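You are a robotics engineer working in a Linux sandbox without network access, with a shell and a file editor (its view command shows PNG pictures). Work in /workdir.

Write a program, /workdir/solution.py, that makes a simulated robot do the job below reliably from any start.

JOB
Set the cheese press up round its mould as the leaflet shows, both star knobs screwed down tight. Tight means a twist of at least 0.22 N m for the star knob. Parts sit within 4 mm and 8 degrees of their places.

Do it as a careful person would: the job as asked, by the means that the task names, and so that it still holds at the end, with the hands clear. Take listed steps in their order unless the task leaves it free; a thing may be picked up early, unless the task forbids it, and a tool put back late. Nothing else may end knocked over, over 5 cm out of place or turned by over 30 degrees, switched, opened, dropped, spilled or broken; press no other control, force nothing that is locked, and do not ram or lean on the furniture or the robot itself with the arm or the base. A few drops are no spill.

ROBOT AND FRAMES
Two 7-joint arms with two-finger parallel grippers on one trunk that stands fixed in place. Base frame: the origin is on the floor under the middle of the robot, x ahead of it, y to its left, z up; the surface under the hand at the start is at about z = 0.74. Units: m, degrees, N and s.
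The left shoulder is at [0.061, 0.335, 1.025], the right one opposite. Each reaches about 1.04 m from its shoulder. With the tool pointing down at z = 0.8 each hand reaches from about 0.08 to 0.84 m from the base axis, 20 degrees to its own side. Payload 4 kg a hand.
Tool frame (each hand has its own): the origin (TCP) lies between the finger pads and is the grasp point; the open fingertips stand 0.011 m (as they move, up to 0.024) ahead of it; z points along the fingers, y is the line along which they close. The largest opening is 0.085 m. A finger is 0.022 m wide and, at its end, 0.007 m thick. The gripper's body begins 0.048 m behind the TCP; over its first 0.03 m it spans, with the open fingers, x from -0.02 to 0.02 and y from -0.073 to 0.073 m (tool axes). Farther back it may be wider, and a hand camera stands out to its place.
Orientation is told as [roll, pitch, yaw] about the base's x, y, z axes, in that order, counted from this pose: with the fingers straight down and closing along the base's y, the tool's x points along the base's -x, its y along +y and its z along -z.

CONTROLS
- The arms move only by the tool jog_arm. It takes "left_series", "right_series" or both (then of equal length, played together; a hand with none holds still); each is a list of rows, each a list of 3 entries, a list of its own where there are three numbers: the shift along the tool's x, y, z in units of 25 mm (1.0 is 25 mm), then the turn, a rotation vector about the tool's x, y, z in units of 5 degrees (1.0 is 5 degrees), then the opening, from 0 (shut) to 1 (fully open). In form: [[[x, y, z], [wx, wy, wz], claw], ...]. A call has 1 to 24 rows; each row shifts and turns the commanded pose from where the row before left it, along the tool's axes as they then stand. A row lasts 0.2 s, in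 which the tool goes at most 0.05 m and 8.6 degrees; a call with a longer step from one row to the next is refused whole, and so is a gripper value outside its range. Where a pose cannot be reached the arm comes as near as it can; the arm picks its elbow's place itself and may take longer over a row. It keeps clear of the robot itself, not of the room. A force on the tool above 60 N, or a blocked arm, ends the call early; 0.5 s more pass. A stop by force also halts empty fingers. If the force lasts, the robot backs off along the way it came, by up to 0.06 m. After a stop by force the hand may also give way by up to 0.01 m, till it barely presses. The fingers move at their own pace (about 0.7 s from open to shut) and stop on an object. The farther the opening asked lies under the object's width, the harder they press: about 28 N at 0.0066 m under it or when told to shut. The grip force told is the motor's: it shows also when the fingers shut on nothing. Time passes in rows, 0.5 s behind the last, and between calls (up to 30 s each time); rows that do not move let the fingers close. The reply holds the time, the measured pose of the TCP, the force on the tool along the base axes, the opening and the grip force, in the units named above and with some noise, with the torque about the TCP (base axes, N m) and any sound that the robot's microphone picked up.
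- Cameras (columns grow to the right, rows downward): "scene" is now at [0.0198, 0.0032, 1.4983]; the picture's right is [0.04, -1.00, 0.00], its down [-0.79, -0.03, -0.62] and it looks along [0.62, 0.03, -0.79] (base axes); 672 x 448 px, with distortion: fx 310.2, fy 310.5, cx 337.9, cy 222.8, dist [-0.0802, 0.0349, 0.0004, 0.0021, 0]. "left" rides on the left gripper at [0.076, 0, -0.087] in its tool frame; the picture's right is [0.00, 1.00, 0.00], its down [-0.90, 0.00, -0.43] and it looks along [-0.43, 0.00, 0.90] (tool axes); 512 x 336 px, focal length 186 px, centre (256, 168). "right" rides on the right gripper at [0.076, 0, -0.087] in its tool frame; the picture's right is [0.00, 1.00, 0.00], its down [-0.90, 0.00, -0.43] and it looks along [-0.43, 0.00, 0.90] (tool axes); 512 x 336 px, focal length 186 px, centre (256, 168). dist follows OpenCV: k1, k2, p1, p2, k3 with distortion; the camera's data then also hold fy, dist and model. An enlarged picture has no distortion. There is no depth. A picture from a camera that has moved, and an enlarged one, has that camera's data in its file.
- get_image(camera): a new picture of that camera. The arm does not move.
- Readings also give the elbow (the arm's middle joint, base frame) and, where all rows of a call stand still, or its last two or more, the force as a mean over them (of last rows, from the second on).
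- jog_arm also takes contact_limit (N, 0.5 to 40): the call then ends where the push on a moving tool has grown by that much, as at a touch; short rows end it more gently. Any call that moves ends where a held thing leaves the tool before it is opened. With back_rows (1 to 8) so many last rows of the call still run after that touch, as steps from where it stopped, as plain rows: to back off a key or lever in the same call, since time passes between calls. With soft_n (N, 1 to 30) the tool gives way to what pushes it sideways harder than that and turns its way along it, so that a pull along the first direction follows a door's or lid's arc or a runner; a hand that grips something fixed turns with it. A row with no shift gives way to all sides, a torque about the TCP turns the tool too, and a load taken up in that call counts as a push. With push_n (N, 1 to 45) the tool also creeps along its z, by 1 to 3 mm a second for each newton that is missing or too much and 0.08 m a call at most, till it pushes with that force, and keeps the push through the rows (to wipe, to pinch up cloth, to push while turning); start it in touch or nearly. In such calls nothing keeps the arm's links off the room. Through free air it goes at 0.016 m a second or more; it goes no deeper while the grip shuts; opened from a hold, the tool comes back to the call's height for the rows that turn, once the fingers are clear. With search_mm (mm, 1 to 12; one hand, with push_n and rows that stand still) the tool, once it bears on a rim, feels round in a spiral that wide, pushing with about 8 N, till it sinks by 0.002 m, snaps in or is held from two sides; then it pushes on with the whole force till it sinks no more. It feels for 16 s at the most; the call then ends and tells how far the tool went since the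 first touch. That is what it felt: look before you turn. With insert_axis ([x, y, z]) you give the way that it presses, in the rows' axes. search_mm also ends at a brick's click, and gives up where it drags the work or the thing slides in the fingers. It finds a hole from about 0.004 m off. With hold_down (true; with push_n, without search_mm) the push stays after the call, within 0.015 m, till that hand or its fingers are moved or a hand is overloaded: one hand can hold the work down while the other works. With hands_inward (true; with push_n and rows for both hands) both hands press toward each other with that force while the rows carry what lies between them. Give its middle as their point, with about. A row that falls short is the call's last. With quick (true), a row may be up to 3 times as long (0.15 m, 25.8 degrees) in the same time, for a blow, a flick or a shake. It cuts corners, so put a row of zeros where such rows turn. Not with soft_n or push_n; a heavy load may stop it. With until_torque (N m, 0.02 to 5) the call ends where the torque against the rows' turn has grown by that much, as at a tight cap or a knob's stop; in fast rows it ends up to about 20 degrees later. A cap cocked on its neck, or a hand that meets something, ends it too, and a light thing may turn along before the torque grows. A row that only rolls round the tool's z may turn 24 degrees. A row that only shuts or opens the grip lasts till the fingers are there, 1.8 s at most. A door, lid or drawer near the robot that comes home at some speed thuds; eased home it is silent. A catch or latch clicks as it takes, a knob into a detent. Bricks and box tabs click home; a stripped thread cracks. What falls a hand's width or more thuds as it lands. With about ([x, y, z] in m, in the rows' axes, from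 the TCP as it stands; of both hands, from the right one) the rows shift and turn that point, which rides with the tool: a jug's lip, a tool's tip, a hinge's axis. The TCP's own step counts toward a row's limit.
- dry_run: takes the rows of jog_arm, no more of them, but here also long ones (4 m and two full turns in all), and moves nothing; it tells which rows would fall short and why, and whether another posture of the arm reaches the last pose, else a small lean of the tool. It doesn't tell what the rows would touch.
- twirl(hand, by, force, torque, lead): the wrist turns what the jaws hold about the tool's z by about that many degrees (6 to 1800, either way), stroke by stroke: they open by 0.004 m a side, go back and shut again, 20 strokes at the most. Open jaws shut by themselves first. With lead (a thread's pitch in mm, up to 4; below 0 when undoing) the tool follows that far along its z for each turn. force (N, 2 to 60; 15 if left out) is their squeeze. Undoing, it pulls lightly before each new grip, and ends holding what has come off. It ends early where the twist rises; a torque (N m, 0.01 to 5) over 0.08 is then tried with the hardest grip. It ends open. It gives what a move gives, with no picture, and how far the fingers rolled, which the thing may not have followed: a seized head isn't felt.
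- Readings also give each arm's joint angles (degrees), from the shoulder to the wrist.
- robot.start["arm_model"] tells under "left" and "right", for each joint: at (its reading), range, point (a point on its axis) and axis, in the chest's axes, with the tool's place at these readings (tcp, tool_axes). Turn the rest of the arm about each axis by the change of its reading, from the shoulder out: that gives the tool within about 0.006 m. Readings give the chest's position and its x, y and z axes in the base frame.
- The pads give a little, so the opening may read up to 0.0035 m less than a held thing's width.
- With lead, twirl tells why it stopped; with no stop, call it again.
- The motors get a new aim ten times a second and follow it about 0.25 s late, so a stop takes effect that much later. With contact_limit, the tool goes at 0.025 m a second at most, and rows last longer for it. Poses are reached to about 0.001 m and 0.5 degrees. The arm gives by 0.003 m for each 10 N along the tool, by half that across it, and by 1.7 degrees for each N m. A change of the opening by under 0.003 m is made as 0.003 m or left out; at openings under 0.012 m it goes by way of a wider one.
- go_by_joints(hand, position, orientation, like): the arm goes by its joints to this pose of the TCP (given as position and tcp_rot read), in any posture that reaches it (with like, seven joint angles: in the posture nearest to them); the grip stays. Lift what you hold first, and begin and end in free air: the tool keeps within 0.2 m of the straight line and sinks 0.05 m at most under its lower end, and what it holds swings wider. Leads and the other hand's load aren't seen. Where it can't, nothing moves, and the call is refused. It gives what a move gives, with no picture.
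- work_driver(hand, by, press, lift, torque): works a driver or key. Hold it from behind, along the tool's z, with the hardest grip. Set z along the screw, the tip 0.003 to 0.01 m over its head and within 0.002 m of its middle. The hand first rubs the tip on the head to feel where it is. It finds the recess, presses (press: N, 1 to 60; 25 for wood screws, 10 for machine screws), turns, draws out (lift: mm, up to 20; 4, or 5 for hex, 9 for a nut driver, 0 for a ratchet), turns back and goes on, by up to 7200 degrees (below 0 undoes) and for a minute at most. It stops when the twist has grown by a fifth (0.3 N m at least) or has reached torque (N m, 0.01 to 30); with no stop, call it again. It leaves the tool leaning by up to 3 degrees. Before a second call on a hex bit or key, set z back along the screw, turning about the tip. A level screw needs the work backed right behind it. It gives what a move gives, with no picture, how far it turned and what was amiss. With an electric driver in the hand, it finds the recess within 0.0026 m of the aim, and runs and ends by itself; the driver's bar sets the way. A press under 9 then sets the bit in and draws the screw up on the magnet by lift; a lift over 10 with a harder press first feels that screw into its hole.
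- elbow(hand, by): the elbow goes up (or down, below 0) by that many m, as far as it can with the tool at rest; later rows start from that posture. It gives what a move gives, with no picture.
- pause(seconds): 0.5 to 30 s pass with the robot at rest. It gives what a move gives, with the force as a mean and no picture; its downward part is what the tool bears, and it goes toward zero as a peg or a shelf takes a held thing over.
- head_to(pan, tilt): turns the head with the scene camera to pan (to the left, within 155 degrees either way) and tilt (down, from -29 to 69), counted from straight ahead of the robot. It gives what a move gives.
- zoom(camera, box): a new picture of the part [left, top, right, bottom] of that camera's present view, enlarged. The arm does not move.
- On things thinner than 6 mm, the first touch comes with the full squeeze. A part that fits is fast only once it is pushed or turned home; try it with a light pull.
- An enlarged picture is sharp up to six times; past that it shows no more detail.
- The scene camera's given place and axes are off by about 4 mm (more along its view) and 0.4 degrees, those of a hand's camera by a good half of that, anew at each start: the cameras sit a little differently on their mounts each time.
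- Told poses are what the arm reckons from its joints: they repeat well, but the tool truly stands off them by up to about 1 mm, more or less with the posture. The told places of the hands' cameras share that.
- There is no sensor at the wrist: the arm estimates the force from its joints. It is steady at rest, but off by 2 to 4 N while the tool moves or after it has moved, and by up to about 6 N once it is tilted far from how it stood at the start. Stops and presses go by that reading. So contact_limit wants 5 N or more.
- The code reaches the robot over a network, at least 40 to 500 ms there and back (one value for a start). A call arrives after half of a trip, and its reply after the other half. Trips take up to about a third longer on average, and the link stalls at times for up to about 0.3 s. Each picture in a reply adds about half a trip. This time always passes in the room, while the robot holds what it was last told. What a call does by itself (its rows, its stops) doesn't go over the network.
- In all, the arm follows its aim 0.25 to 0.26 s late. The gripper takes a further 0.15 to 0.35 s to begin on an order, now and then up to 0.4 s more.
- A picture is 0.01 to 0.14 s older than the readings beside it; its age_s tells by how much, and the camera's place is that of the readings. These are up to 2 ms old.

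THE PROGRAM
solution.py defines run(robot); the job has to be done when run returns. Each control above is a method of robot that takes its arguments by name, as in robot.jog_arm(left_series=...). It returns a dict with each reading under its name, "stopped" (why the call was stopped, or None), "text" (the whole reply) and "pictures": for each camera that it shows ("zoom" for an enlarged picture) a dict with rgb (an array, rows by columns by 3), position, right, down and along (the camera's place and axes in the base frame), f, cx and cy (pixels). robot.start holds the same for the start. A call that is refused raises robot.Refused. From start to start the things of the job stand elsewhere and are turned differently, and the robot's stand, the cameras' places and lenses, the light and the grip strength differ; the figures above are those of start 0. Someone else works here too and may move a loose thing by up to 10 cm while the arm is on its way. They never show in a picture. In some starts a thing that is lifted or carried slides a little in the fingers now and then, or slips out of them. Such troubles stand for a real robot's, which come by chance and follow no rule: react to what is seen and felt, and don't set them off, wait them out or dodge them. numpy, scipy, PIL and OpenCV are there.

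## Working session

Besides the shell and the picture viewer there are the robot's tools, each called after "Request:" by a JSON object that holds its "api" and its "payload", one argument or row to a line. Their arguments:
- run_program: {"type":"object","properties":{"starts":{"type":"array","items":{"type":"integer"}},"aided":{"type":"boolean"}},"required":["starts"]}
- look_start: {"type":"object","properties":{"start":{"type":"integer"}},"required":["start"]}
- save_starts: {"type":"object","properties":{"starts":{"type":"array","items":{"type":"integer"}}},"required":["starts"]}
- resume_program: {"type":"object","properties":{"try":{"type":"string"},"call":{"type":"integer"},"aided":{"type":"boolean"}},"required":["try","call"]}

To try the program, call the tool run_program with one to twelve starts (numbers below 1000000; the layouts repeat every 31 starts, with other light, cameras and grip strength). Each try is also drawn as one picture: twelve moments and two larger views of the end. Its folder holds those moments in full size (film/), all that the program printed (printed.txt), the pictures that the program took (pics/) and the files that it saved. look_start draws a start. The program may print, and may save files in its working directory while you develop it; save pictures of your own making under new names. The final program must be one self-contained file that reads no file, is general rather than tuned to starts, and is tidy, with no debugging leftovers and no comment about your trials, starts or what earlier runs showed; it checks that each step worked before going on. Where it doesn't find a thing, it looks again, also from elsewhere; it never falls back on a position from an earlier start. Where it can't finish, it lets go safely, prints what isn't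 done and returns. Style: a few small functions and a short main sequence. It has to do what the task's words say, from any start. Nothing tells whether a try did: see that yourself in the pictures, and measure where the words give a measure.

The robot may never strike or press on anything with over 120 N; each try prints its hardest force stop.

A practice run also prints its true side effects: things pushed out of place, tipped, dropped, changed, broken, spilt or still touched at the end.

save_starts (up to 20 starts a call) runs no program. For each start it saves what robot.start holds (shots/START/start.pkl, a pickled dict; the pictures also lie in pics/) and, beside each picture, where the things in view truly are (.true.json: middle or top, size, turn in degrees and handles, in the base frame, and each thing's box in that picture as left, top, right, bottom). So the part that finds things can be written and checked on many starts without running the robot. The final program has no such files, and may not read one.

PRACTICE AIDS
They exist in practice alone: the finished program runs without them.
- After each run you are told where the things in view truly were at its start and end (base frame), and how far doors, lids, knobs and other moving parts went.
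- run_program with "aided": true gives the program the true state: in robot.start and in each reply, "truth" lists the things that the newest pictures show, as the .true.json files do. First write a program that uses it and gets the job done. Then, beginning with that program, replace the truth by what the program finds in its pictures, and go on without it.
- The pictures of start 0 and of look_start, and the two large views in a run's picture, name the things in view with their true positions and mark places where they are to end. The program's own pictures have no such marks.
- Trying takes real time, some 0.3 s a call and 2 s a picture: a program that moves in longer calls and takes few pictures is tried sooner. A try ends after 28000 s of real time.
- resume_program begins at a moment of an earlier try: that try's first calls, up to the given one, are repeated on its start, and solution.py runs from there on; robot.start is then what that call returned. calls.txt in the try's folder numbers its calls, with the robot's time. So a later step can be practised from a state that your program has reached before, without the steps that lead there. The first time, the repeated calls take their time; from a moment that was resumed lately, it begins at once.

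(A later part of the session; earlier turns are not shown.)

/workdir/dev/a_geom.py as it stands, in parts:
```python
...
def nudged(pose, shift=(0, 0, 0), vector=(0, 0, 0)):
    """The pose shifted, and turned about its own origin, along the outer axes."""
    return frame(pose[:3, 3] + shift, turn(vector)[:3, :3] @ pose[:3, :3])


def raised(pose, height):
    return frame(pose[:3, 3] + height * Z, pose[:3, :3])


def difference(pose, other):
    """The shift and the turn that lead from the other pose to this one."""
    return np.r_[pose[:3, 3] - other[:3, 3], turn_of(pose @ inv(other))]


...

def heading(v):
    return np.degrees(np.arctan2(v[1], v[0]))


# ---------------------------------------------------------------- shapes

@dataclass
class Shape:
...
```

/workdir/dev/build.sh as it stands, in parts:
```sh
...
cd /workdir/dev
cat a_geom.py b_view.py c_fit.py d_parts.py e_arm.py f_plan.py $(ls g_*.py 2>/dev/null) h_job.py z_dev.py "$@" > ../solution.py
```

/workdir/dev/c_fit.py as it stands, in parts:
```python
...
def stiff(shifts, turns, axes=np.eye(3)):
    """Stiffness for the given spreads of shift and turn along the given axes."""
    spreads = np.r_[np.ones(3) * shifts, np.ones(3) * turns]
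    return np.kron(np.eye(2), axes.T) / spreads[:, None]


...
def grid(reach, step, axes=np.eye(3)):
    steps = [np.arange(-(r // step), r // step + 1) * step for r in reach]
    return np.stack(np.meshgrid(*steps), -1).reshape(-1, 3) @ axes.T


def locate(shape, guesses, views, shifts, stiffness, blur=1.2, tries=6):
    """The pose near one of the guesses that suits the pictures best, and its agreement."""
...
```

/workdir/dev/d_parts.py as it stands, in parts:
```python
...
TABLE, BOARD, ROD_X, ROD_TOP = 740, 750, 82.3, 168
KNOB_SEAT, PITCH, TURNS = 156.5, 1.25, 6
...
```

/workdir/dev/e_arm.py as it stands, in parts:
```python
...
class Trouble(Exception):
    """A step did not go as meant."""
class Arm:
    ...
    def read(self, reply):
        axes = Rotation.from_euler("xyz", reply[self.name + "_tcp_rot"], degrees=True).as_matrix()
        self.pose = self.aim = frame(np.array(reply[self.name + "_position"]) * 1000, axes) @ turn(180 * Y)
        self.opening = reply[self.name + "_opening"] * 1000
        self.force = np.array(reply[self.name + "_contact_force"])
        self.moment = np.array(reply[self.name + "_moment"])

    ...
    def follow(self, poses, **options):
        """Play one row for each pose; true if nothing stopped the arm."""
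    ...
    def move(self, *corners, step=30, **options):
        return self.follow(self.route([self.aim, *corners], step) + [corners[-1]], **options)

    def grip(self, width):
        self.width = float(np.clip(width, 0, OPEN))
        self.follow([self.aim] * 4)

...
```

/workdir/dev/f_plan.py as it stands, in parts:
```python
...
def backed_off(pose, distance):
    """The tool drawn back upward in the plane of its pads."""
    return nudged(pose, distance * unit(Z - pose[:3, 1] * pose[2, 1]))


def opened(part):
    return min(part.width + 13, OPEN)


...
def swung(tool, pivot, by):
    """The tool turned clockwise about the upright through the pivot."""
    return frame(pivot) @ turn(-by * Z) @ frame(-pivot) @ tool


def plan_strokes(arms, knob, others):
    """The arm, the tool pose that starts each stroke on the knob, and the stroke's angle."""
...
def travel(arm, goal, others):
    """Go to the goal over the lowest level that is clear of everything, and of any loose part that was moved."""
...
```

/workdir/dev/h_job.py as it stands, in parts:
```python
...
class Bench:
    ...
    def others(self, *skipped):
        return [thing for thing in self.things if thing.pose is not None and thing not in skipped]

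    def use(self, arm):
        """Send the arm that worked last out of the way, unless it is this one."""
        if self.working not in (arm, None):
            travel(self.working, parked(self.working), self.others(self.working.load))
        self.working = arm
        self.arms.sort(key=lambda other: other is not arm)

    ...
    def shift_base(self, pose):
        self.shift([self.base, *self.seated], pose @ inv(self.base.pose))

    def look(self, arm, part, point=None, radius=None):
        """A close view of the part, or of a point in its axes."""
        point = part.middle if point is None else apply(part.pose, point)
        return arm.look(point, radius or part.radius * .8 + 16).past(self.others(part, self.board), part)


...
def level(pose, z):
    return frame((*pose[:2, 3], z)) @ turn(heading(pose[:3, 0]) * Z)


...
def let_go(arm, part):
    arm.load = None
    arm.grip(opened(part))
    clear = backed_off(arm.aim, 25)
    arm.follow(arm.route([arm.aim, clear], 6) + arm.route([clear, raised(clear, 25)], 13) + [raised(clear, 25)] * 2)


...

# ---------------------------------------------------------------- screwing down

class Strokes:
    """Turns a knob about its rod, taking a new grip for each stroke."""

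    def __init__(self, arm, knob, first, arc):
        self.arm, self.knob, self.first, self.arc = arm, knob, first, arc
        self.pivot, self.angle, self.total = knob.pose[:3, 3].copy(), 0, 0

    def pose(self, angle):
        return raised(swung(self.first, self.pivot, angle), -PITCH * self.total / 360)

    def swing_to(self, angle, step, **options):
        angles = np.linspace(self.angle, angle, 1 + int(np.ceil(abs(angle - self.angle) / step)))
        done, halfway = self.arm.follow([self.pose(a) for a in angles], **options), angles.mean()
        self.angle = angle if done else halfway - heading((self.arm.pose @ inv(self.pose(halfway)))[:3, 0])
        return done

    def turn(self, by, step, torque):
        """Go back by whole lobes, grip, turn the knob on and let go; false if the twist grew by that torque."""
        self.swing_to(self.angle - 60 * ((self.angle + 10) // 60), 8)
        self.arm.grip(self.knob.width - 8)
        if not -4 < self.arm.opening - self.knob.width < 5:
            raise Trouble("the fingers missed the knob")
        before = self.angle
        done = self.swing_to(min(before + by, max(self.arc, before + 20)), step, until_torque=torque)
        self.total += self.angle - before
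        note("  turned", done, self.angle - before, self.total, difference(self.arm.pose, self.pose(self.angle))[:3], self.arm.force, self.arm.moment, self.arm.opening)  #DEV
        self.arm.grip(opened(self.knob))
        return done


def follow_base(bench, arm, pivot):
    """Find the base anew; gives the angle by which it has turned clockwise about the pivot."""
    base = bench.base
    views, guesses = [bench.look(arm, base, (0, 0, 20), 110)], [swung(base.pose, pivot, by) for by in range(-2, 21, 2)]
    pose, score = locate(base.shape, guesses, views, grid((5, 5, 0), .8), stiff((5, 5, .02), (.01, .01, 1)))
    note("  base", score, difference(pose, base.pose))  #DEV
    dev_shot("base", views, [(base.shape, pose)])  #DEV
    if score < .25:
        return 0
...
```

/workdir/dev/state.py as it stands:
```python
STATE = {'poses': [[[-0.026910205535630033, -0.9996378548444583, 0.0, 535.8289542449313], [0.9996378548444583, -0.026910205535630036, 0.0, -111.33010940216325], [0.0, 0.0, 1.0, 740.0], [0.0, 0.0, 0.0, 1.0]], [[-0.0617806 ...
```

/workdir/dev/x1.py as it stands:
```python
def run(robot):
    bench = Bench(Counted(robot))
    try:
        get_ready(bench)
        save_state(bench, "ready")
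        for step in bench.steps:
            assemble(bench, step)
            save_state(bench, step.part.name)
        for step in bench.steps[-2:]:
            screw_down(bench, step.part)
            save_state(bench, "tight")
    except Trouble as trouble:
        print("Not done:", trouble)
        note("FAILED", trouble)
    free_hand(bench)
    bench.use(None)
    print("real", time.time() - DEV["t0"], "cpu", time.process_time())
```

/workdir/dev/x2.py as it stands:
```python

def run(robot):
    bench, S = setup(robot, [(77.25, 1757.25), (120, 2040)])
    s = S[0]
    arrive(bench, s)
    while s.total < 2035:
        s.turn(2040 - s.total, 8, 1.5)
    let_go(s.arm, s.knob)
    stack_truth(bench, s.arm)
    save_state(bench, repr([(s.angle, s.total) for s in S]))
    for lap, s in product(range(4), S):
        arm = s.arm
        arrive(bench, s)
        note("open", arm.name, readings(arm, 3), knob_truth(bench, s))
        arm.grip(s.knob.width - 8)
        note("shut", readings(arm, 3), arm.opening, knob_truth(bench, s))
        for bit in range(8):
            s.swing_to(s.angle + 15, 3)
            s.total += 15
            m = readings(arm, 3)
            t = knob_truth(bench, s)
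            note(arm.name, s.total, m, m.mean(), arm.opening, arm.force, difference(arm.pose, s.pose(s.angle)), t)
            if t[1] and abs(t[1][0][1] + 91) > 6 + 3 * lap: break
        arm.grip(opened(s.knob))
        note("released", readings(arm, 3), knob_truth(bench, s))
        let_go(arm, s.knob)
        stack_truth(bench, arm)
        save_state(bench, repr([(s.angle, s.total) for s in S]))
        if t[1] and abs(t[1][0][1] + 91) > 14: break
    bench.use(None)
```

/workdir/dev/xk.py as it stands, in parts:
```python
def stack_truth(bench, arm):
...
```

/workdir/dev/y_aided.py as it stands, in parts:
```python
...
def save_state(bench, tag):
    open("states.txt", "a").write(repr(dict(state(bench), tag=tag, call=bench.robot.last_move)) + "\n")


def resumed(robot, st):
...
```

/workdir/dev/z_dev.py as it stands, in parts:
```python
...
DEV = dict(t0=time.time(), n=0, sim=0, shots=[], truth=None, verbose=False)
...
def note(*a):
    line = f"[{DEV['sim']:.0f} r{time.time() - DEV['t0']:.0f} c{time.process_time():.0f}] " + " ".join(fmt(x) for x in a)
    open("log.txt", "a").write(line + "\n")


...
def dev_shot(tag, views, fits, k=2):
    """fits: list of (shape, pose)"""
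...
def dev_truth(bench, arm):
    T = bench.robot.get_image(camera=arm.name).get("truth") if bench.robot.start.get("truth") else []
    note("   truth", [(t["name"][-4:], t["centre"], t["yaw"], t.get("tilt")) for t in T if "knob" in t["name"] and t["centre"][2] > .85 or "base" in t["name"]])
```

```bash
cd /workdir && cat runs/024_start41/log.txt | cut -c1-250 | sed -E 's/^\[[0-9]+ r[0-9]+ c[0-9]+\] //; s/  +/ /g'
```

```text
strokes 2.88 left 0.00 90.65 240
strokes 3.18 right 0.00 151.59 240
 turned True 222.75 1980.00 [1.37 2.34 2.01] [2.1 3.5 0.7] [-0.21 0.09 0.13] 33.40
 turned True 60.00 2040.00 [-1.43 0.44 -0.39] [-3.3 1.6 0.8] [-0.16 0.06 0.17] 33.80
 T folldis:821 topbar:901/t0 presbar:854/t0 spricup:866 spricup:866 starkno:916/-56 starkno:916/-122 steespr:880 steespr:879 [([0.586, -0.108], -90.0)]
open left [0.2 0.19 0.2 0.2 ] ([-56.0] [([0.586, -0.108], -90.0)])
shut [0.2 0.19 0.18 0.18] 32.70 ([-56.0] [([0.586, -0.108], -90.0)])
left 2055.00 [0.36 0.31 0.33 0.31] 0.33 32.30 [-0.7 0.6 0.2] [-0.23 0.34 -0.13 -0.1 0.02 0.15] ([-70.0] [([0.586, -0.108], -90.0)])
left 2070.00 [0.23 0.23 0.19 0.16] 0.20 32.30 [-1.7 1.8 -0.7] [-0.33 0.54 0.02 -0.05 -0.09 -0.05] ([-85.0] [([0.586, -0.108], -90.0)])
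left 2085.00 [0.24 0.22 0.23 0.23] 0.23 32.30 [-1.1 4.6 0.1] [-0.23 0.74 0.07 0.21 -0.07 0.05] ([-100.0] [([0.586, -0.108], -90.0)])
left 2100.00 [0.18 0.16 0.13 0.11] 0.14 32.30 [-3.8 4.8 -0.4] [-0.03 1.14 -0.18 0.24 -0.21 -0.05] ([-115.0] [([0.586, -0.108], -91.0)])
left 2115.00 [0.27 0.25 0.25 0.23] 0.25 32.30 [-0.1 5.3 -0.7] [ 0.67 1.64 0.08 0.34 -0.11 0.45] ([-129.0] [([0.587, -0.108], -91.0)])
left 2130.00 [0.3 0.28 0.25 0.18] 0.25 32.30 [-0.3 5.5 -0.4] [ 0.67 1.94 0.03 0.4 -0.1 0.05] ([-145.0] [([0.587, -0.108], -91.0)])
left 2145.00 [0.1 0.07 0.05 0.03] 0.06 32.30 [ 0.3 5. -0.9] [ 0.87 2.34 -0.02 0.56 -0.25 0.35] ([-159.0] [([0.587, -0.108], -91.0)])
left 2160.00 [0.2 0.18 0.15 0.13] 0.17 32.30 [ 2.4 7.2 -0.3] [ 1.77 2.44 0.03 0.79 -0.22 0.05] ([-174.0] [([0.587, -0.108], -91.0)])
released [0.14 0.14 0.14 0.13] ([-174.0] [([0.587, -0.108], -91.0)])
 T folldis:821 topbar:900/t0 presbar:853/t0 spricup:865 spricup:866 starkno:916/-174 starkno:916/-122 steespr:879 steespr:879 [([0.587, -0.108], -91.0)]
open right [0.21 0.21 0.21 0.21] ([-122.0] [([0.587, -0.108], -91.0)])
shut [0.15 0.14 0.14 0.14] 33.80 ([-122.0] [([0.588, -0.108], -91.0)])
right 2055 [0.27 0.27 0.26 0.26] 0.27 33.80 [-2.4 1.3 2.1] [0.01 0.59 0.26 0.14 0.15 0.01] ([-138.0] [([0.588, -0.108], -91.0)])
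right 2070 [0.36 0.34 0.34 0.33] 0.34 33.80 [-0.5 2.8 1.6] [-0.09 0.49 0.32 0.26 0.16 0.01] ([-153.0] [([0.588, -0.108], -91.0)])
right 2085 [0.17 0.15 0.15 0.14] 0.15 33.80 [-2.2 1.8 2.4] [-0.19 0.39 0.27 0.22 -0.04 0.31] ([-168.0] [([0.588, -0.108], -91.0)])
right 2100 [0.21 0.21 0.21 0.21] 0.21 33.80 [0.2 3.2 3.3] [-0.29 0.39 0.32 -0.1 -0. -0.19] ([177.0] [([0.587, -0.108], -91.0)])
right 2115 [0.16 0.11 0.09 0.12] 0.12 33.80 [-1.4 2.5 1.5] [-0.39 0.29 0.37 0.19 -0.05 0.21] ([162.0] [([0.587, -0.108], -91.0)])
right 2130 [0.18 0.24 0.18 0.15] 0.19 33.80 [-2.9 2. 2.6] [-0.39 0.29 0.42 0.04 -0.14 0.21] ([148.0] [([0.587, -0.108], -91.0)])
right 2145 [0.34 0.32 0.33 0.31] 0.33 33.80 [-3.2 3.2 2.9] [-0.49 0.39 0.58 0.01 -0.28 -0.19] ([132.0] [([0.588, -0.108], -91.0)])
right 2160 [0.2 0.16 0.16 0.14] 0.17 33.80 [-1.1 2.2 2.4] [-0.39 0.39 0.53 -0.02 0.22 -0.09] ([117.0] [([0.588, -0.109], -91.0)])
released [0.09 0.08 0.09 0.08] ([117.0] [([0.588, -0.109], -91.0)])
 T folldis:820 topbar:900/t0 presbar:853/t0 spricup:865 spricup:865 starkno:916/-175 starkno:916/117 steespr:879 steespr:879 [([0.588, -0.109], -91.0)]
open left [0.2 0.2 0.19 0.2 ] ([-175.0] [([0.588, -0.109], -91.0)])
shut [0.1 0.1 0.11 0.09] 33.80 ([-174.0] [([0.587, -0.108], -91.0)])
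left 2175.00 [0.14 0.13 0.11 0.11] 0.12 33.40 [2.3 0.4 2.1] [ 1.37 -0.76 1.48 -0.36 -0.22 0.05] ([171.0] [([0.587, -0.108], -91.0)])
left 2190.00 [0.29 0.26 0.23 0.21] 0.25 33.40 [2.5 2.1 3. ] [ 1.07 -0.46 1.24 -0.28 -0.3 0.15] ([157.0] [([0.587, -0.108], -91.0)])
left 2205.00 [0.16 0.12 0.07 0.18] 0.13 33.40 [0. 2.8 4.2] [ 0.57 -0.26 1.19 -0.07 -0.07 0.15] ([142.0] [([0.587, -0.108], -91.0)])
left 2220.00 [ 0.01 -0.01 -0.09 -0.06] -0.04 33.10 [0. 4.8 3.3] [-0.73 -0.16 1.24 0.14 -0.04 -0.35] ([130.0] [([0.587, -0.108], -91.0)])
left 2235.00 [0.17 0.2 0.03 0.02] 0.11 32.30 [-2.4 4.5 3.6] [-2.03 0.34 1.09 -0.11 0.38 -0.25] ([122.0] [([0.587, -0.108], -91.0)])
left 2250.00 [0.34 0.28 0.27 0.26] 0.29 32.30 [-1.6 6.4 3.8] [-0.83 1.74 0.84 0.3 0.2 0.05] ([108.0] [([0.588, -0.108], -92.0)])
left 2265.00 [0.31 0.27 0.23 0.21] 0.26 32.30 [-3.8 6.6 3.5] [-0.23 2.94 0.7 0.14 0.17 0.05] ([93.0] [([0.588, -0.108], -92.0)])
 OFF [ 2.37 3.14 0.8 0.21 -0.23 0.45]
left 2280.00 [0.29 0.24 0.22 0.23] 0.24 32.30 [1.6 8.8 3.3] [ 2.37 3.04 0.75 0.3 -0.28 0.25] ([78.0] [([0.589, -0.109], -92.0)])
released [0.04 0.05 0.05 0.05] ([78.0] [([0.589, -0.109], -92.0)])
 OFF [-2.33 -4.44 -1.99 -0.45 0.48 -0.64]
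 T folldis:820 topbar:900/t0 presbar:853/t0 spricup:865 spricup:865 starkno:915/78 starkno:916/116 steespr:879 steespr:879 [([0.589, -0.109], -92.0)]
open right [0.17 0.16 0.16 0.16] ([116.0] [([0.589, -0.109], -92.0)])
shut [0.12 0.12 0.12 0.12] 32.30 ([116.0] [([0.589, -0.109], -93.0)])
right 2175 [0.3 0.27 0.26 0.24] 0.27 32.30 [-2.3 -0.1 0.2] [ 0.81 -0.71 -1.42 -0.21 -0.08 0.21] ([102.0] [([0.589, -0.109], -93.0)])
right 2190 [0.19 0.07 0.12 0.17] 0.14 32.30 [ 0. 2.3 -0.4] [ 0.51 -1.11 -1.27 -0.14 0.03 0.01] ([87.0] [([0.589, -0.109], -93.0)])
right 2205 [0.32 0.2 0.29 0.27] 0.27 32.30 [-2.5 -2. 2.8] [ 0.21 -1.21 -1.22 -0.19 -0.06 -0.29] ([71.0] [([0.589, -0.109], -93.0)])
right 2220 [0.17 0.19 0.12 0.06] 0.14 32.30 [-1.4 -3.3 -0.4] [-0.89 -0.91 -1.16 -0.3 -0.11 0.01] ([57.0] [([0.589, -0.109], -93.0)])
right 2235 [0.25 0.24 0.25 0.14] 0.22 32.30 [-4.1 -2.7 0.1] [-0.49 -0.91 -0.91 -0.02 -0.1 0.11] ([42.0] [([0.589, -0.109], -93.0)])
right 2250 [0.25 0.21 0.19 0.14] 0.20 32.30 [-3.1 -4.2 1.2] [ 0.21 -0.61 -0.86 -0.22 0.01 -0.19] ([26.0] [([0.59, -0.109], -92.0)])
right 2265 [0.45 0.38 0.36 0.34] 0.38 33.80 [-3. 3.3 -0.5] [-0.19 2.39 -0.91 0.35 0.22 0.11] ([24.0] [([0.589, -0.108], -93.0)])
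right 2280 [0.19 0.16 0.15 0.12] 0.15 33.10 [-5.3 -0.1 0.3] [-0.69 0.89 -0.15 0.45 0.04 0.11] ([24.0] [([0.589, -0.108], -93.0)])
released [0.03 0.02 0.03 0.03] ([24.0] [([0.589, -0.108], -93.0)])
 T folldis:820 topbar:900/t0 presbar:853/t0 spricup:865 spricup:865 starkno:915/78 starkno:915/24 steespr:879 steespr:879 [([0.589, -0.108], -93.0)]
 STOP left jog_arm stopped in row 8 (left hand): the force on the tool changed by as much as was asked; the comman [587.1 -28.5 945.3] [-0.4 2. 0.8]
open left [0.01 0. 0.01 0.01] ([78.0] [([0.589, -0.108], -93.0)])
shut [0.15 0.16 0.16 0.15] 25.10 ([78.0] [([0.589, -0.108], -93.0)])
 OFF [ 2.57 3.24 13.15 -0.25 -0.97 0.15]
left 2295.00 [-0.01 0.06 0.05 0.03] 0.03 21.30 [ 0. 4.9 16.4] [ 3.27 2.64 13. -0.24 -0.56 0.55] ([78.0] [([0.589, -0.108], -93.0)])
 OFF [ 3.37 2.14 12.8 -0.07 -0.54 0.45]
left 2310.00 [0.14 0.09 0.13 0.12] 0.12 23.20 [ 1.2 10. 32.2] [ 3.37 2.04 12.85 -0.07 -0.54 0.35] ([68.0] [([0.589, -0.108], -93.0)])
 STOP left jog_arm stopped in row 6 (left hand): the held thing left the tool; the commanded pose is now the measu [584.4 -36.4 918.5] [2.8 1.4 1. ]
left 2325.00 [0.15 0.15 0.14 0.15] 0.15 55.90 [3.1 1.1 1.6] [ -1.13 -8.56 -15.8 -0.14 0.85 0.1 ] ([70.0] [([0.592, -0.105], -90.0)])
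 STOP left jog_arm stopped in row 3 (left hand): the held thing left the tool; the commanded pose is now the measu [581.8 -25.9 934.6] [-1.4 2.2 1.6]
left 2340.00 [-0.09 0. 0.02 0. ] -0.02 29.30 [-3.3 4. 3. ] [-4.63 2.34 -0.24 0.67 0.59 0.1 ] ([69.0] [([0.595, -0.1], -91.0)])
left 2355.00 [0.08 0.07 0.05 0.07] 0.07 27.40 [-5.6 7.3 2.4] [-0.23 3.04 0.51 0.13 -0.05 0.3 ] ([66.0] [([0.6, -0.1], -94.0)])
left 2370.00 [0.2 0.18 0.17 0.17] 0.18 28.90 [-4.6 4.9 3.1] [-0.33 1.44 0.36 0.31 -0.04 0.1 ] ([65.0] [([0.602, -0.1], -95.0)])
 STOP left jog_arm stopped in row 6 (left hand): the held thing left the tool; the commanded pose is now the measu [585.9 -29.5 933.1] [-3.2 1.2 -2.6]
left 2385.00 [0.17 0. 0. 0. ] 0.04 25.10 [-1.3 1.3 -1.1] [-0.33 -1.76 -2.09 0.1 0.09 -0. ] ([64.0] [([0.605, -0.099], -97.0)])
left 2400.00 [0.13 0.13 0.13 0.15] 0.14 25.50 [-3.1 3. 0. ] [-0.83 1.54 -0.24 -0.13 0.25 0. ] ([63.0] [([0.606, -0.099], -98.0)])
released [0.16 0.16 0.16 0.17] ([63.0] [([0.606, -0.099], -98.0)])
 T folldis:820 topbar:900/t0 presbar:853/t0 spricup:865 spricup:865 starkno:915/63 starkno:915/20 steespr:879 steespr:879 [([0.606, -0.099], -98.0)]
 STOP right jog_arm stopped in row 8 (right hand): the force on the tool changed by as much as was asked; the comma [ 587.3 -192. 945.1] [-0.8 -2.2 1.3]
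open right [0.12 0.14 0.14 0.13] ([20.0] [([0.606, -0.099], -98.0)])
shut [-0.01 -0.01 0. -0.01] 26.20 ([20.0] [([0.606, -0.099], -98.0)])
 OFF [ 1.11 5.69 10.85 0.95 -0.89 0.71]
right 2295 [0.26 0.26 0.25 0.22] 0.25 27.70 [-5. 5.7 19.1] [ 1.11 5.59 10.9 0.95 -0.89 0.61] ([20.0] [([0.606, -0.099], -98.0)])
 OFF [-0.09 -4.21 -7.4 -1.05 0.76 -0.49]
right 2310 [0.17 0.17 0.17 0.17] 0.17 32.30 [1.4 3.8 6.5] [-0.09 -4.21 -7.45 -1.05 0.76 -0.49] ([23.0] [([0.611, -0.103], -101.0)])
 OFF [-0.79 -3.11 -2.55 -0. 0. -0.29]
right 2325 [-0.03 -0.03 -0.02 -0.02] -0.03 30.80 [-1.1 -2. 3. ] [-0.79 -3.11 -2.6 -0. 0. -0.29] ([23.0] [([0.611, -0.103], -101.0)])
right 2340 [-0.08 -0.07 -0.07 -0.06] -0.07 30.40 [-2.1 -0.5 4.6] [ 0.41 0.89 0.55 0. -0.1 0.01] ([23.0] [([0.611, -0.103], -101.0)])
right 2355 [0.17 0.16 0.16 0.17] 0.17 30.40 [ 0.6 -0.5 4.4] [1.11 0.39 0.51 0.22 0.05 0.11] ([23.0] [([0.611, -0.103], -101.0)])
right 2370 [0.12 0.1 0.12 0.1 ] 0.11 28.50 [-3.1 0. 4.3] [-0.69 1.19 0.66 0.09 0.18 0.21] ([23.0] [([0.611, -0.103], -101.0)])
 OFF [-2.29 2.59 -0.54 0.19 0.64 0.31]
right 2385 [0.15 0.16 0.16 0.16] 0.16 27.00 [-6.5 1.8 6.3] [-2.49 2.59 -0.59 0.27 0.57 0.31] ([23.0] [([0.612, -0.103], -101.0)])
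right 2400 [0.22 0.22 0.22 0.22] 0.22 27.70 [-5.7 2.3 5.3] [-0.99 1.09 0.56 0.28 -0.07 0.01] ([23.0] [([0.615, -0.104], -101.0)])
 OFF [-3.41 2.37 0.51 0.35 0.14 0.31]
released [-0.06 -0.07 -0.05 -0.07] ([23.0] [([0.612, -0.104], -101.0)])
 OFF [ 4.61 -3.84 -2.3 -0.41 -0.49 -0.5 ]
 T folldis:820 topbar:900/t0 presbar:853/t0 spricup:865 spricup:865 starkno:915/60 starkno:915/23 steespr:879 steespr:879 [([0.612, -0.104], -101.0)]
open left [0.03 0.02 0.03 0.03] ([60.0] [([0.612, -0.104], -101.0)])
shut [0.03 0.04 0.03 0.04] 24.30 ([60.0] [([0.612, -0.104], -101.0)])
left 2415.00 [ 0.11 -0.01 -0.01 -0.01] 0.02 24.70 [-0.4 1.2 -0.5] [-0.83 -0.66 1.02 0.09 0.04 -0.2 ] ([60.0] [([0.612, -0.104], -101.0)])
left 2430.00 [-0.2 -0.19 -0.19 -0.19] -0.19 24.70 [ 0.8 0.8 -1.5] [-0.83 -0.56 1.07 -0.33 0.13 0. ] ([60.0] [([0.612, -0.104], -101.0)])
left 2445.00 [0.11 0.12 0.12 0.11] 0.11 24.70 [-0.3 0.7 -1.7] [-0.43 -0.46 1.12 -0.19 0.11 -0.1 ] ([60.0] [([0.612, -0.104], -101.0)])
left 2460.00 [-0.14 -0.13 -0.13 -0.14] -0.14 24.70 [-0.1 1.7 -1.2] [-0.83 -0.16 0.77 -0.19 0.06 -0.1 ] ([60.0] [([0.612, -0.104], -101.0)])
left 2475.00 [-0.02 -0.02 -0.01 -0.02] -0.02 24.70 [-0.7 1.4 0. ] [ 0.07 0.04 0.33 -0.09 0.05 -0.1 ] ([60.0] [([0.612, -0.104], -101.0)])
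left 2490.00 [0.12 0.13 0.14 0.13] 0.13 24.70 [ 0.5 0.9 -1.1] [-0.23 -0.26 0.68 -0.07 0.07 0. ] ([60.0] [([0.612, -0.104], -101.0)])
left 2505.00 [-0.07 -0.08 -0.08 -0.08] -0.08 24.70 [ 0.1 1.3 -1.2] [ 0.07 -0.06 0.53 -0.05 0.09 0.1 ] ([59.0] [([0.613, -0.103], -101.0)])
left 2520.00 [-0.03 -0.01 0. -0.02] -0.01 24.70 [ 0.3 2.1 -1.2] [-0.23 -0.46 0.28 -0. 0. 0.2 ] ([59.0] [([0.613, -0.103], -101.0)])
released [-0.06 -0.05 -0.05 -0.05] ([59.0] [([0.615, -0.104], -102.0)])
 T folldis:820 topbar:900/t0 presbar:853/t0 spricup:865 spricup:865 starkno:915/59 starkno:915/22 steespr:879 steespr:879 [([0.613, -0.103], -102.0)]
 STOP right jog_arm stopped in row 7 (right hand): the force on the tool changed by as much as was asked; the comma [ 588. -191.4 945.1] [-3.8 -0.2 3.6]
open right [0.05 0.05 0.05 0.04] ([22.0] [([0.613, -0.103], -102.0)])
 OFF [ 1.1 3.4 2.2 0.48 -0.37 0.11]
shut [-0.08 -0.08 -0.08 -0.09] 26.20 ([22.0] [([0.613, -0.103], -102.0)])
 OFF [-0.49 4.59 12.06 0.87 -0.68 0.61]
right 2415 [0.31 0.31 0.31 0.31] 0.31 27.00 [-6.6 8.4 22.8] [-0.39 4.59 12.11 0.87 -0.68 0.61] ([20.0] [([0.613, -0.103], -102.0)])
 OFF [ -0.59 -5.71 -11.29 -1.21 1.02 -0.49]
right 2430 [0.07 0.07 0.08 0.08] 0.08 33.40 [0.7 3.5 6.2] [ -0.49 -5.71 -11.43 -1.26 1.11 -0.49] ([28.0] [([0.613, -0.104], -102.0)])
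right 2445 [-0.07 -0.07 -0.08 -0.07] -0.07 30.40 [-2.8 -0.2 3.2] [-0.99 -2.01 -1.68 -0.22 0.04 -0.29] ([28.0] [([0.613, -0.104], -102.0)])
right 2460 [0.11 0.11 0.1 0.11] 0.11 30.80 [-1.8 -0.3 4.8] [ 0.31 -2.11 -1.53 0.1 -0.1 0.01] ([28.0] [([0.613, -0.104], -102.0)])
right 2475 [0.06 0.06 0.05 0.05] 0.05 30.40 [-2.1 -0.1 4.4] [ 0.01 -1.71 -0.78 0.07 0.29 -0.19] ([28.0] [([0.613, -0.104], -102.0)])
right 2490 [0.02 0.03 0.02 0.04] 0.03 30.40 [-3.4 0.3 2.7] [ 0.21 -1.61 -0.73 0.05 0.09 0.01] ([28.0] [([0.613, -0.104], -102.0)])
right 2505 [0.19 0.17 0.17 0.15] 0.17 27.70 [-5.1 2.2 4.9] [-2.99 1.09 -1.27 0.13 0.43 -0.19] ([27.0] [([0.613, -0.104], -102.0)])
right 2520 [0.18 0.19 0.19 0.18] 0.18 27.40 [-7. 1.1 6.3] [-2.79 1.19 -0.02 0.03 0.14 0.21] ([27.0] [([0.615, -0.104], -102.0)])
 OFF [-5.01 1.77 0.22 0.17 0.65 0.28]
released [0.05 0.05 0.06 0.06] ([27.0] [([0.614, -0.104], -102.0)])
 OFF [ 5.08 -2.91 -2.92 -0.39 -0.71 -0.5 ]
 T folldis:820 topbar:900/t0 presbar:853/t0 spricup:865 spricup:865 starkno:915/59 starkno:915/27 steespr:879 steespr:879 [([0.614, -0.104], -102.0)]
```

```bash
cd /workdir/dev && python3 - <<'EOF'
s=open('h_job.py').read()
i=s.index('# ---------------------------------------------------------------- screwing down')
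s=s[:i]+'''# ---------------------------------------------------------------- screwing down

def screwed(pose, pivot, by):
    return raised(swung(pose, pivot, by), -PITCH * by / 360)


class Screwing:
    """A hand at a knob, which it turns stroke by stroke. The angle is the hand's, within the arc open to it."""

    def __init__(self, bench, knob):
        self.bench, self.knob, self.angle = bench, knob, 0
        self.arm, first, self.arc = plan_strokes(bench.arms, knob, bench.others(knob))
        self.first = nudged(first, -knob.pose[:3, 3])
        bench.use(self.arm)
        self.arm.width = opened(knob)
        travel(self.arm, backed_off(self.pose(0), 30), bench.others())
        self.follow_base()
        self.follow_knob(0)
        if not self.arm.move(backed_off(self.pose(0), 25), self.pose(0), step=5, contact_limit=8):
            raise Trouble("the fingers met something beside the knob")

    def pose(self, angle):
        return nudged(turn(-angle * Z) @ self.first, self.knob.pose[:3, 3])

    def follow_base(self):
        """Find the base anew; gives the angle by which it has turned along."""
        bench, base = self.bench, self.bench.base
        views = [bench.look(self.arm, base, (0, 0, 20), 110)]
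        guesses = [swung(base.pose, self.knob.middle, by) for by in range(-3, 19, 3)]
        pose, score = locate(base.shape, guesses, views, grid((6, 6, 0), 1), stiff((5, 5, .02), (.01, .01, 1)), tries=3)
        note("  base", score, difference(pose, base.pose))  #DEV
        dev_shot("base", views, [(base.shape, pose)])  #DEV
        if score < .2:
            raise Trouble("the base is not where it was")
        turned = -difference(pose, base.pose)[5]
        bench.shift_base(pose)
        return turned

    def follow_knob(self, expected):
        """Find the knob anew; gives the angle, near the one expected, by which it has gone on along its rod."""
        knob, pivot = self.knob, self.knob.middle
        views = [self.bench.look(self.arm, knob)]
        guesses = [screwed(knob.pose, pivot, expected + by) for by in range(-30, 30, 10)]
        pose, score = locate(knob.shape, guesses, views, grid((3, 3, 2), .8), stiff(2, (.05, .05, 10)), tries=3)
        went = expected + (30 - expected - difference(pose, knob.pose)[5]) % 60 - 30
        counted = screwed(knob.pose, pivot, went)
        note("  knob", score, went, difference(pose, counted)[:3], counted[2, 3] - BOARD)  #DEV
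        dev_shot("knob", views, [(knob.shape, pose)])  #DEV
        if score < .3:
            raise Trouble("the knob is not where it was")
        knob.pose = level(pose, counted[2, 3])
        return went

    def stroke(self, by, step):
        """Grip, turn and let go; gives how far the hand, the knob and the base went, and whether the twist ended it."""
        arm, knob = self.arm, self.knob
        start = self.angle if self.angle + by <= self.arc else 0
        arm.follow([self.pose(a) for a in steps(self.angle, start, 8)] + [self.pose(start)])
        arm.grip(0)
        if not -4 < arm.opening - knob.width < 4:
            raise Trouble("the fingers missed the knob")
        by, gripped = min(by, self.arc), self.pose(start)
        stopped = not arm.follow([screwed(gripped, knob.middle, a) for a in steps(0, by, step)[1:]], until_torque=.55)
        turned = by / 2 - difference(arm.pose, swung(gripped, knob.middle, by / 2))[5]
        note("turned", turned, stopped, difference(arm.pose, screwed(gripped, knob.middle, turned))[:3], arm.force, arm.moment[2], arm.opening)  #DEV
        self.angle = start + turned
        arm.grip(opened(knob))
        dragged = self.follow_base()
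        went = self.follow_knob(turned - dragged)
        dev_truth(self.bench, arm)  #DEV
        return turned, went, dragged, stopped

    def run_down(self, height):
        """Turn the knob briskly down to that height over the base's underside, or until it resists."""
        for _ in range(50):
            left = (self.knob.pose[2, 3] - self.bench.base.pose[2, 3] - height) / PITCH * 360
            if left < 20:
                return
            turned, went, dragged, stopped = self.stroke(left, 8)
            if turned - went > 22 or dragged > 4:
                return

    def tighten(self):
        """Turn on in short strokes until the knob stands fast against the fingers' whole twist; gives how far it went."""
        total = resisted = 0
        while resisted < 55:
            turned, went, dragged, stopped = self.stroke(20, 2.5)
            total += went
            resisted = 55 if dragged > 4 and went < turned - 4 else 0 if went > 6 else resisted + (30 if stopped else turned)
            if total > 900:
                raise Trouble("the knob does not tighten")
        return total


def screw_down(bench, knobs):
    """The knobs get tight only against each other, so the first waits on the bar for the second."""
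    first, second = knobs
    hand = Screwing(bench, first)
    hand.run_down(KNOB_SEAT - .2)
    let_go(hand.arm, first)
    for visit, knob in enumerate([second, first] * 3):
        hand = Screwing(bench, knob)
        hand.run_down(KNOB_SEAT)
        went = hand.tighten()
        let_go(hand.arm, knob)
        note("TIGHT", visit, went)  #DEV
        if visit and went < 15:
            return
    raise Trouble("the knobs do not stay tight")
'''
open('h_job.py','w').write(s)
s=open('a_geom.py').read()
s=s.replace('''def heading(v):
    return np.degrees(np.arctan2(v[1], v[0]))
''','''def heading(v):
    return np.degrees(np.arctan2(v[1], v[0]))


def steps(first, last, longest):
    return np.linspace(first, last, 1 + int(np.ceil(abs(last - first) / longest)))
''')
open('a_geom.py','w').write(s)
s=open('c_fit.py').read()
s=s.replace('''    steps = [np.arange(-(r // step), r // step + 1) * step for r in reach]
    return np.stack(np.meshgrid(*steps), -1)''','''    marks = [np.arange(-(r // step), r // step + 1) * step for r in reach]
    return np.stack(np.meshgrid(*marks), -1)''')
open('c_fit.py','w').write(s)
s=open('x1.py').read()
s=s.replace('''        for step in bench.steps[-2:]:
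            screw_down(bench, step.part)
            save_state(bench, "tight")
''','''        screw_down(bench, [step.part for step in bench.steps[-2:]])
''')
open('x1.py','w').write(s)
s=open('xk.py').read()
open('x2.py','w').write('''

def run(robot):
    bench = resumed(robot, STATE)
    knobs = [step.part for step in bench.steps[-2:]]
    for knob, total in zip(knobs, (1757.25 - 4, 2040 + 4)):
        knob.pose = screwed(knob.pose, knob.middle, total)
    try:
        screw_down(bench, knobs)
    except Trouble as t:
        note("FAILED", t)
        return
    stack_truth(bench, bench.working)
    for knob in knobs:
        h = Screwing(bench, knob)
        arm = h.arm
        for width in (0, 45):
            arm.follow([h.pose(a) for a in steps(h.angle, 0, 8)])
            arm.grip(width)
            out = []
            for a in range(4, 76, 4):
                arm.follow([h.pose(a - 2), h.pose(a)])
                out.append((arm.moment[2], arm.opening))
                if a % 24 == 0: dev_truth(bench, arm)
            h.angle = 72
            out = np.array(out)
            note("slip", width, out[:, 0], out[:, 0].mean(), out[:, 1])
            arm.grip(45)
        let_go(arm, knob)
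    stack_truth(bench, bench.working)
    bench.use(None)
''')
EOF
grep -n "steps" *.py | grep -v "^x" | grep -v "bench.steps\|self.steps" | head -20; ./build.sh y_aided.py state.py xk.py x2.py; cd ..; python3 -c "import solution"
```

```text
a_geom.py:64:def steps(first, last, longest):
b_view.py:72:        steps = np.arange(-np.ceil(reach) - 1, np.ceil(reach) + 2)
b_view.py:73:        spots = pixels[:, None] + normals[:, None] * steps[:, None]
b_view.py:81:        offset = steps[1:-1] + np.where(peak, (before - after) / np.minimum(before - 2 * here + after, -1e-9) / 2, 0)
e_arm.py:140:            steps = [inv(a) @ b for a, b in zip([self.aim, *some], some)]
e_arm.py:141:            rows = [[(step[:3, 3] / 25).tolist(), (turn_of(step) / 5).tolist(), self.width / OPEN] for step in steps]
h_job.py:428:        arm.follow([self.pose(a) for a in steps(self.angle, start, 8)] + [self.pose(start)])
h_job.py:433:        stopped = not arm.follow([screwed(gripped, knob.middle, a) for a in steps(0, by, step)[1:]], until_torque=.55)
```

```bash
cd /workdir/dev && sed -i 's/^def steps(/def spaced(/' a_geom.py && sed -i 's/ in steps(/ in spaced(/' h_job.py x2.py && ./build.sh y_aided.py state.py xk.py x2.py; cd ..; python3 -c "import solution"
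```

```text
(no output)
```

Request:
{"api": "resume_program", "payload": {
  "try": "023_start41",
  "call": 409,
  "aided": true
}}

```text
start 41: the program ran to its end; ended at 1452 s after 264 calls; force stops 0; side effects: none; picture: runs/025_start41/film.png
truly, at the start (base frame, m): cheese press base middle [0.585, -0.11, 0.834], turned -90.0 degrees; whey tray middle [0.62, 0.075, 0.76], turned -90.0 degrees; filled cheese mould middle [0.63, -0.295, 0.775], turned -90.0 degrees; blue follower disc middle [0.601, -0.399, 0.766], turned -26.0 degrees; pusher block middle [0.644, 0.269, 0.767], turned -75.0 degrees; pale pressure bar middle [0.483, -0.11, 0.765], turned -90.0 degrees; red gauge pin middle [0.54, -0.3, 0.782], turned -90.0 degrees; spring cup middle [0.541, -0.259, 0.755], turned 173.0 degrees; steel spring middle [0.489, 0.12, 0.765], turned 50.0 degrees; spring cup middle [0.407, -0.26, 0.755], turned 15.0 degrees; steel spring middle [0.64, -0.478, 0.765], turned 56.0 degrees; dark top bar middle [0.43, -0.11, 0.764], turned -90.0 degrees; star knob middle [0.423, 0.129, 0.759], turned -174.0 degrees; star knob middle [0.549, -0.48, 0.759], turned 46.0 degrees; grey parts board middle [0.545, -0.11, 0.752], turned -90.0 degrees
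truly, at the end (base frame, m): cheese press base middle [0.583, -0.107, 0.834], turned -95.0 degrees; whey tray middle [0.583, -0.107, 0.781], turned -137.0 degrees; filled cheese mould middle [0.583, -0.106, 0.799], turned -47.0 degrees; blue follower disc middle [0.583, -0.106, 0.82], turned 75.0 degrees; pusher block middle [0.584, -0.105, 0.829], turned -81.0 degrees; pale pressure bar middle [0.583, -0.107, 0.853], turned -95.0 degrees; red gauge pin middle [0.584, -0.108, 0.881], turned 88.0 degrees; spring cup middle [0.591, -0.026, 0.865], turned -175.0 degrees; steel spring middle [0.591, -0.026, 0.879], turned -108.0 degrees; spring cup middle [0.575, -0.188, 0.865], turned 108.0 degrees; steel spring middle [0.575, -0.188, 0.879], turned 114.0 degrees; dark top bar middle [0.583, -0.107, 0.9], turned -96.0 degrees; star knob middle [0.591, -0.025, 0.915], turned 67.0 degrees; star knob middle [0.575, -0.189, 0.915], turned 61.0 degrees
```

```bash
cd /workdir && cat runs/025_start41/log.txt | cut -c1-330 | sed -E 's/^\[[0-9]+ r([0-9]+) c[0-9]+\] /\1 /; s/  +/ /g; s/, 0\.[0-9]+\], /] /g; s/, 0\)/)/g' | grep -v "^[0-9]* base" | cut -c1-260
```

```text
2 strokes 4.27 left 0.00 77.40 240
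16 knob 0.65 -1.35 [-0.85 0.82 1. ] 157.91
62 turned 240.00 False [-0.38 -0.49 0.55] [-0.4 0.8 -1.6] 0.07 33.10
71 knob 0.73 240.13 [-1.59 -0.82 0.94] 157.07
72 truth [('base', [0.588, -0.109] -91.0), ('knob', [0.59, -0.027] -13.0), ('knob', [0.586, -0.191] -123.0)]
121 turned 224.90 False [-0.17 -0.44 1.03] [ 0.7 -1.4 -0.6] 0.30 33.80
130 knob 0.71 224.87 [ 0.4 -0.96 1.16] 156.29
131 truth [('base', [0.588, -0.109] -91.0), ('knob', [0.59, -0.027] 122.0), ('knob', [0.586, -0.191] -123.0)]
134 strokes 5.25 right 12.00 145.87 240
149 knob 0.69 -1.35 [-1.16 0.39 -0.11] 156.90
181 turned 116.94 False [ 0.13 -0.02 -0.05] [-0.3 -0.6 1.7] 0.14 33.80
189 knob 0.69 116.40 [ 1.92 0.06 -0.56] 156.50
190 truth [('base', [0.587, -0.109] -92.0), ('knob', [0.59, -0.027] 121.0), ('knob', [0.584, -0.191] 121.0)]
210 turned 19.90 False [-0.25 -0.25 0.42] [-1.6 -4.2 0.1] 0.01 33.80
219 knob 0.71 19.70 [ 0.16 -0.46 -0.51] 156.43
220 truth [('base', [0.587, -0.109] -92.0), ('knob', [0.59, -0.027] 121.0), ('knob', [0.584, -0.191] 101.0)]
239 turned 19.90 False [ 0.23 -0.52 0.39] [-1.8 -2.1 -0.7] 0.02 33.80
249 knob 0.69 19.50 [-0.05 -0.41 -0.28] 156.36
250 truth [('base', [0.587, -0.109] -92.0), ('knob', [0.59, -0.027] 121.0), ('knob', [0.584, -0.191] 81.0)]
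269 turned 19.60 False [-0.12 -0.83 0.36] [-1.1 -3. 1.4] 0.24 33.80
281 knob 0.69 16.58 [-0.44 -0.11 -0.32] 156.30
281 truth [('base', [0.587, -0.109] -92.0), ('knob', [0.59, -0.027] 121.0), ('knob', [0.584, -0.191] 64.0)]
297 STOP right jog_arm stopped in row 8 (right hand): the torque grew by the amount asked; the commanded pose is now t [ 585.7 -193.9 937.7] [-1.4 -0.7 0.1]
297 turned 14.78 True [-0.15 -0.03 0.2 ] [-1.4 -0.7 0.1] -0.04 32.30
306 knob 0.69 -0.01 [-0.16 -0.49 -0.18] 156.30
307 truth [('base', [0.587, -0.109] -92.0), ('knob', [0.59, -0.027] 121.0), ('knob', [0.584, -0.191] 64.0)]
320 STOP right jog_arm stopped in row 3 (right hand): the torque grew by the amount asked; the commanded pose is now t [ 586. -194. 937.6] [-3. -1.2 -0.1]
320 turned 0.42 True [-0.3 0.09 0.05] [-3. -1.2 -0.1] 0.02 32.30
328 knob 0.69 0.08 [ 0.03 -0.03 -0.02] 156.30
329 truth [('base', [0.587, -0.109] -92.0), ('knob', [0.59, -0.027] 121.0), ('knob', [0.584, -0.191] 64.0)]
332 TIGHT 0 55.84
333 strokes 5.30 right 12.00 151.39 240
344 knob 0.65 0.18 [ 0.63 0.89 -0.11] 156.29
363 turned 19.89 False [ 0.6 -0.55 0.23] [-3.4 -3.5 0.8] 0.26 33.10
372 knob 0.72 20.15 [ 0.35 0.33 -0.37] 156.22
373 truth [('base', [0.586, -0.109] -93.0), ('knob', [0.59, -0.027] 101.0), ('knob', [0.582, -0.191] 64.0)]
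392 turned 19.98 False [-0.05 -0.48 0.3 ] [-0.4 0.2 0.9] 0.19 33.10
400 knob 0.73 19.66 [-0.11 0.04 -0.51] 156.15
401 truth [('base', [0.586, -0.109] -93.0), ('knob', [0.59, -0.027] 81.0), ('knob', [0.582, -0.191] 64.0)]
425 turned 19.44 False [-0.09 0.87 0.07] [ 0.9 0.7 -0.1] 0.43 33.80
433 knob 0.69 10.97 [ 0.03 -0.25 -0.48] 156.11
434 truth [('base', [0.586, -0.109] -93.0), ('knob', [0.59, -0.027] 70.0), ('knob', [0.582, -0.191] 64.0)]
451 turned 20.06 False [-0.03 -0.41 -0.19] [-0.6 0. 0.5] 0.08 32.70
458 knob 0.67 0.66 [ 0.53 0.2 -0.4 ] 156.10
459 truth [('base', [0.586, -0.109] -93.0), ('knob', [0.59, -0.027] 70.0), ('knob', [0.582, -0.191] 64.0)]
472 STOP right jog_arm stopped in row 4 (right hand): the torque grew by the amount asked; the commanded pose is now t [589.8 -28.9 937.1] [-2.3 -0.1 0. ]
472 turned 6.16 True [ 0.11 0.56 -0.23] [-2.3 -0.1 0. ] 0.14 32.70
479 knob 0.68 0.01 [ 0.19 0.09 -0.26] 156.10
480 truth [('base', [0.586, -0.109] -93.0), ('knob', [0.59, -0.027] 70.0), ('knob', [0.582, -0.191] 64.0)]
498 turned 19.62 False [ 0.16 -0.29 0.42] [-1.2 -1.5 1.4] 0.22 33.40
506 knob 0.67 -0.29 [-0.02 -0.92 -0.18] 156.10
507 truth [('base', [0.586, -0.109] -93.0), ('knob', [0.59, -0.027] 70.0), ('knob', [0.582, -0.191] 64.0)]
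509 TIGHT 1 51.16
510 strokes 5.24 right 12.00 153.64 240
519 knob 0.68 0.20 [-1.74 1.34 -0.13] 156.29
539 turned 19.18 False [-0.87 0.57 -0.17] [-3.9 1.7 -0.3] 0.58 32.30
548 knob 0.68 -0.04 [ 0.19 0.52 -0.01] 156.29
549 truth [('base', [0.586, -0.109] -93.0), ('knob', [0.59, -0.027] 70.0), ('knob', [0.582, -0.191] 64.0)]
562 STOP right jog_arm stopped in row 3 (right hand): the torque grew by the amount asked; the commanded pose is now t [ 580. -189.3 937.7] [-3.6 1.3 0.4]
562 turned 1.20 True [-0.46 -0.06 0.16] [-3.6 1.3 0.4] 0.23 32.70
569 knob 0.69 0.06 [ 0.11 -0.09 -0.24] 156.29
569 truth [('base', [0.586, -0.109] -93.0), ('knob', [0.59, -0.027] 70.0), ('knob', [0.582, -0.191] 64.0)]
589 turned 19.48 False [-0.12 -0.15 0.13] [-2.3 -0.9 -1.7] 0.43 33.80
596 knob 0.68 0.21 [ 0.05 0.13 -0.2 ] 156.29
597 truth [('base', [0.586, -0.109] -93.0), ('knob', [0.59, -0.027] 70.0), ('knob', [0.582, -0.191] 64.0)]
600 TIGHT 2 0.23
601 T folldis:820 topbar:900/t0 presbar:853/t0 spricup:865 spricup:865 starkno:915/70 starkno:915/64 steespr:879 steespr:879 [([0.586, -0.109], -93.0)]
602 strokes 5.82 right 12.00 159.35 240
609 knob 0.66 0.17 [-0.69 0.42 0. ] 156.10
646 truth [('base', [0.583, -0.107] -95.0), ('knob', [0.59, -0.026] 67.0), ('knob', [0.576, -0.189] 62.0)]
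676 truth [('base', [0.583, -0.107] -95.0), ('knob', [0.59, -0.026] 67.0), ('knob', [0.576, -0.189] 62.0)]
707 truth [('base', [0.583, -0.108] -95.0), ('knob', [0.59, -0.026] 67.0), ('knob', [0.576, -0.189] 62.0)]
707 slip 0 [0.35 0.33 0.19 0.23 0.56 0.6 0.48 0.33 0.49 0.43 0.28 0.29 0.09 0.41 0.47 0.53 0.42 0.39] 0.38 [33.8 33.4 33.1 32.7 32.3 32.7 33.1 33.4 33.8 33.8 33.4 33.4 32.7 32.3 32.7 33.1 33.4 33.8]
720 truth [('base', [0.583, -0.108] -95.0), ('knob', [0.59, -0.026] 67.0), ('knob', [0.576, -0.189] 62.0)]
724 truth [('base', [0.583, -0.108] -95.0), ('knob', [0.59, -0.026] 67.0), ('knob', [0.576, -0.189] 62.0)]
729 truth [('base', [0.583, -0.108] -95.0), ('knob', [0.59, -0.026] 67.0), ('knob', [0.576, -0.189] 62.0)]
729 slip 45 [ 0.08 0.07 0.2 0.04 0.04 0.05 0.11 0.09 0.09 0.13 0.03 -0.03 -0.05 -0.03 -0.02 0.1 -0.12 0.1 ] 0.05 [45.2 45.2 45.2 45.2 45.2 45.2 45.2 45.2 45.2 45.2 44.8 45.2 45.2 45.2 45.2 45.2 45.2 45.2]
734 strokes 5.21 right 12.00 153.27 240
741 knob 0.69 -0.84 [-0.39 -0.56 -0. ] 156.30
782 truth [('base', [0.583, -0.107] -95.0), ('knob', [0.59, -0.026] 67.0), ('knob', [0.576, -0.189] 61.0)]
814 truth [('base', [0.583, -0.107] -95.0), ('knob', [0.59, -0.026] 67.0), ('knob', [0.576, -0.189] 61.0)]
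847 truth [('base', [0.583, -0.107] -95.0), ('knob', [0.591, -0.025] 67.0), ('knob', [0.575, -0.189] 61.0)]
847 slip 0 [0.48 0.38 0.36 0.09 0.59 0.6 0.5 0.49 0.4 0.37 0.35 0.34 0.22 0.45 0.6 0.45 0.63 0.32] 0.42 [33.8 33.4 33.4 32.7 32.3 32.7 33.1 33.4 33.8 33.8 33.4 33.4 32.7 32.3 32.7 33.1 33.4 33.8]
865 truth [('base', [0.583, -0.107] -95.0), ('knob', [0.591, -0.025] 67.0), ('knob', [0.575, -0.189] 61.0)]
870 truth [('base', [0.583, -0.107] -95.0), ('knob', [0.591, -0.025] 67.0), ('knob', [0.575, -0.189] 61.0)]
875 truth [('base', [0.583, -0.107] -95.0), ('knob', [0.591, -0.025] 67.0), ('knob', [0.575, -0.189] 61.0)]
875 slip 45 [-0.03 0.06 0.06 0.15 0.21 0.11 0.05 0.05 0.18 0.09 0.14 0.15 0.09 0.14 0.11 0.09 0.02 0.07] 0.10 [44.8 44.8 44.8 44.8 44.8 44.8 44.8 44.8 44.8 44.8 44.8 44.8 44.8 44.8 44.8 44.8 44.8 44.8]
880 T folldis:820 topbar:900/t0 presbar:853/t0 spricup:865 spricup:865 starkno:915/67 starkno:915/61 steespr:879 steespr:879 [([0.583, -0.107], -95.0)]
```

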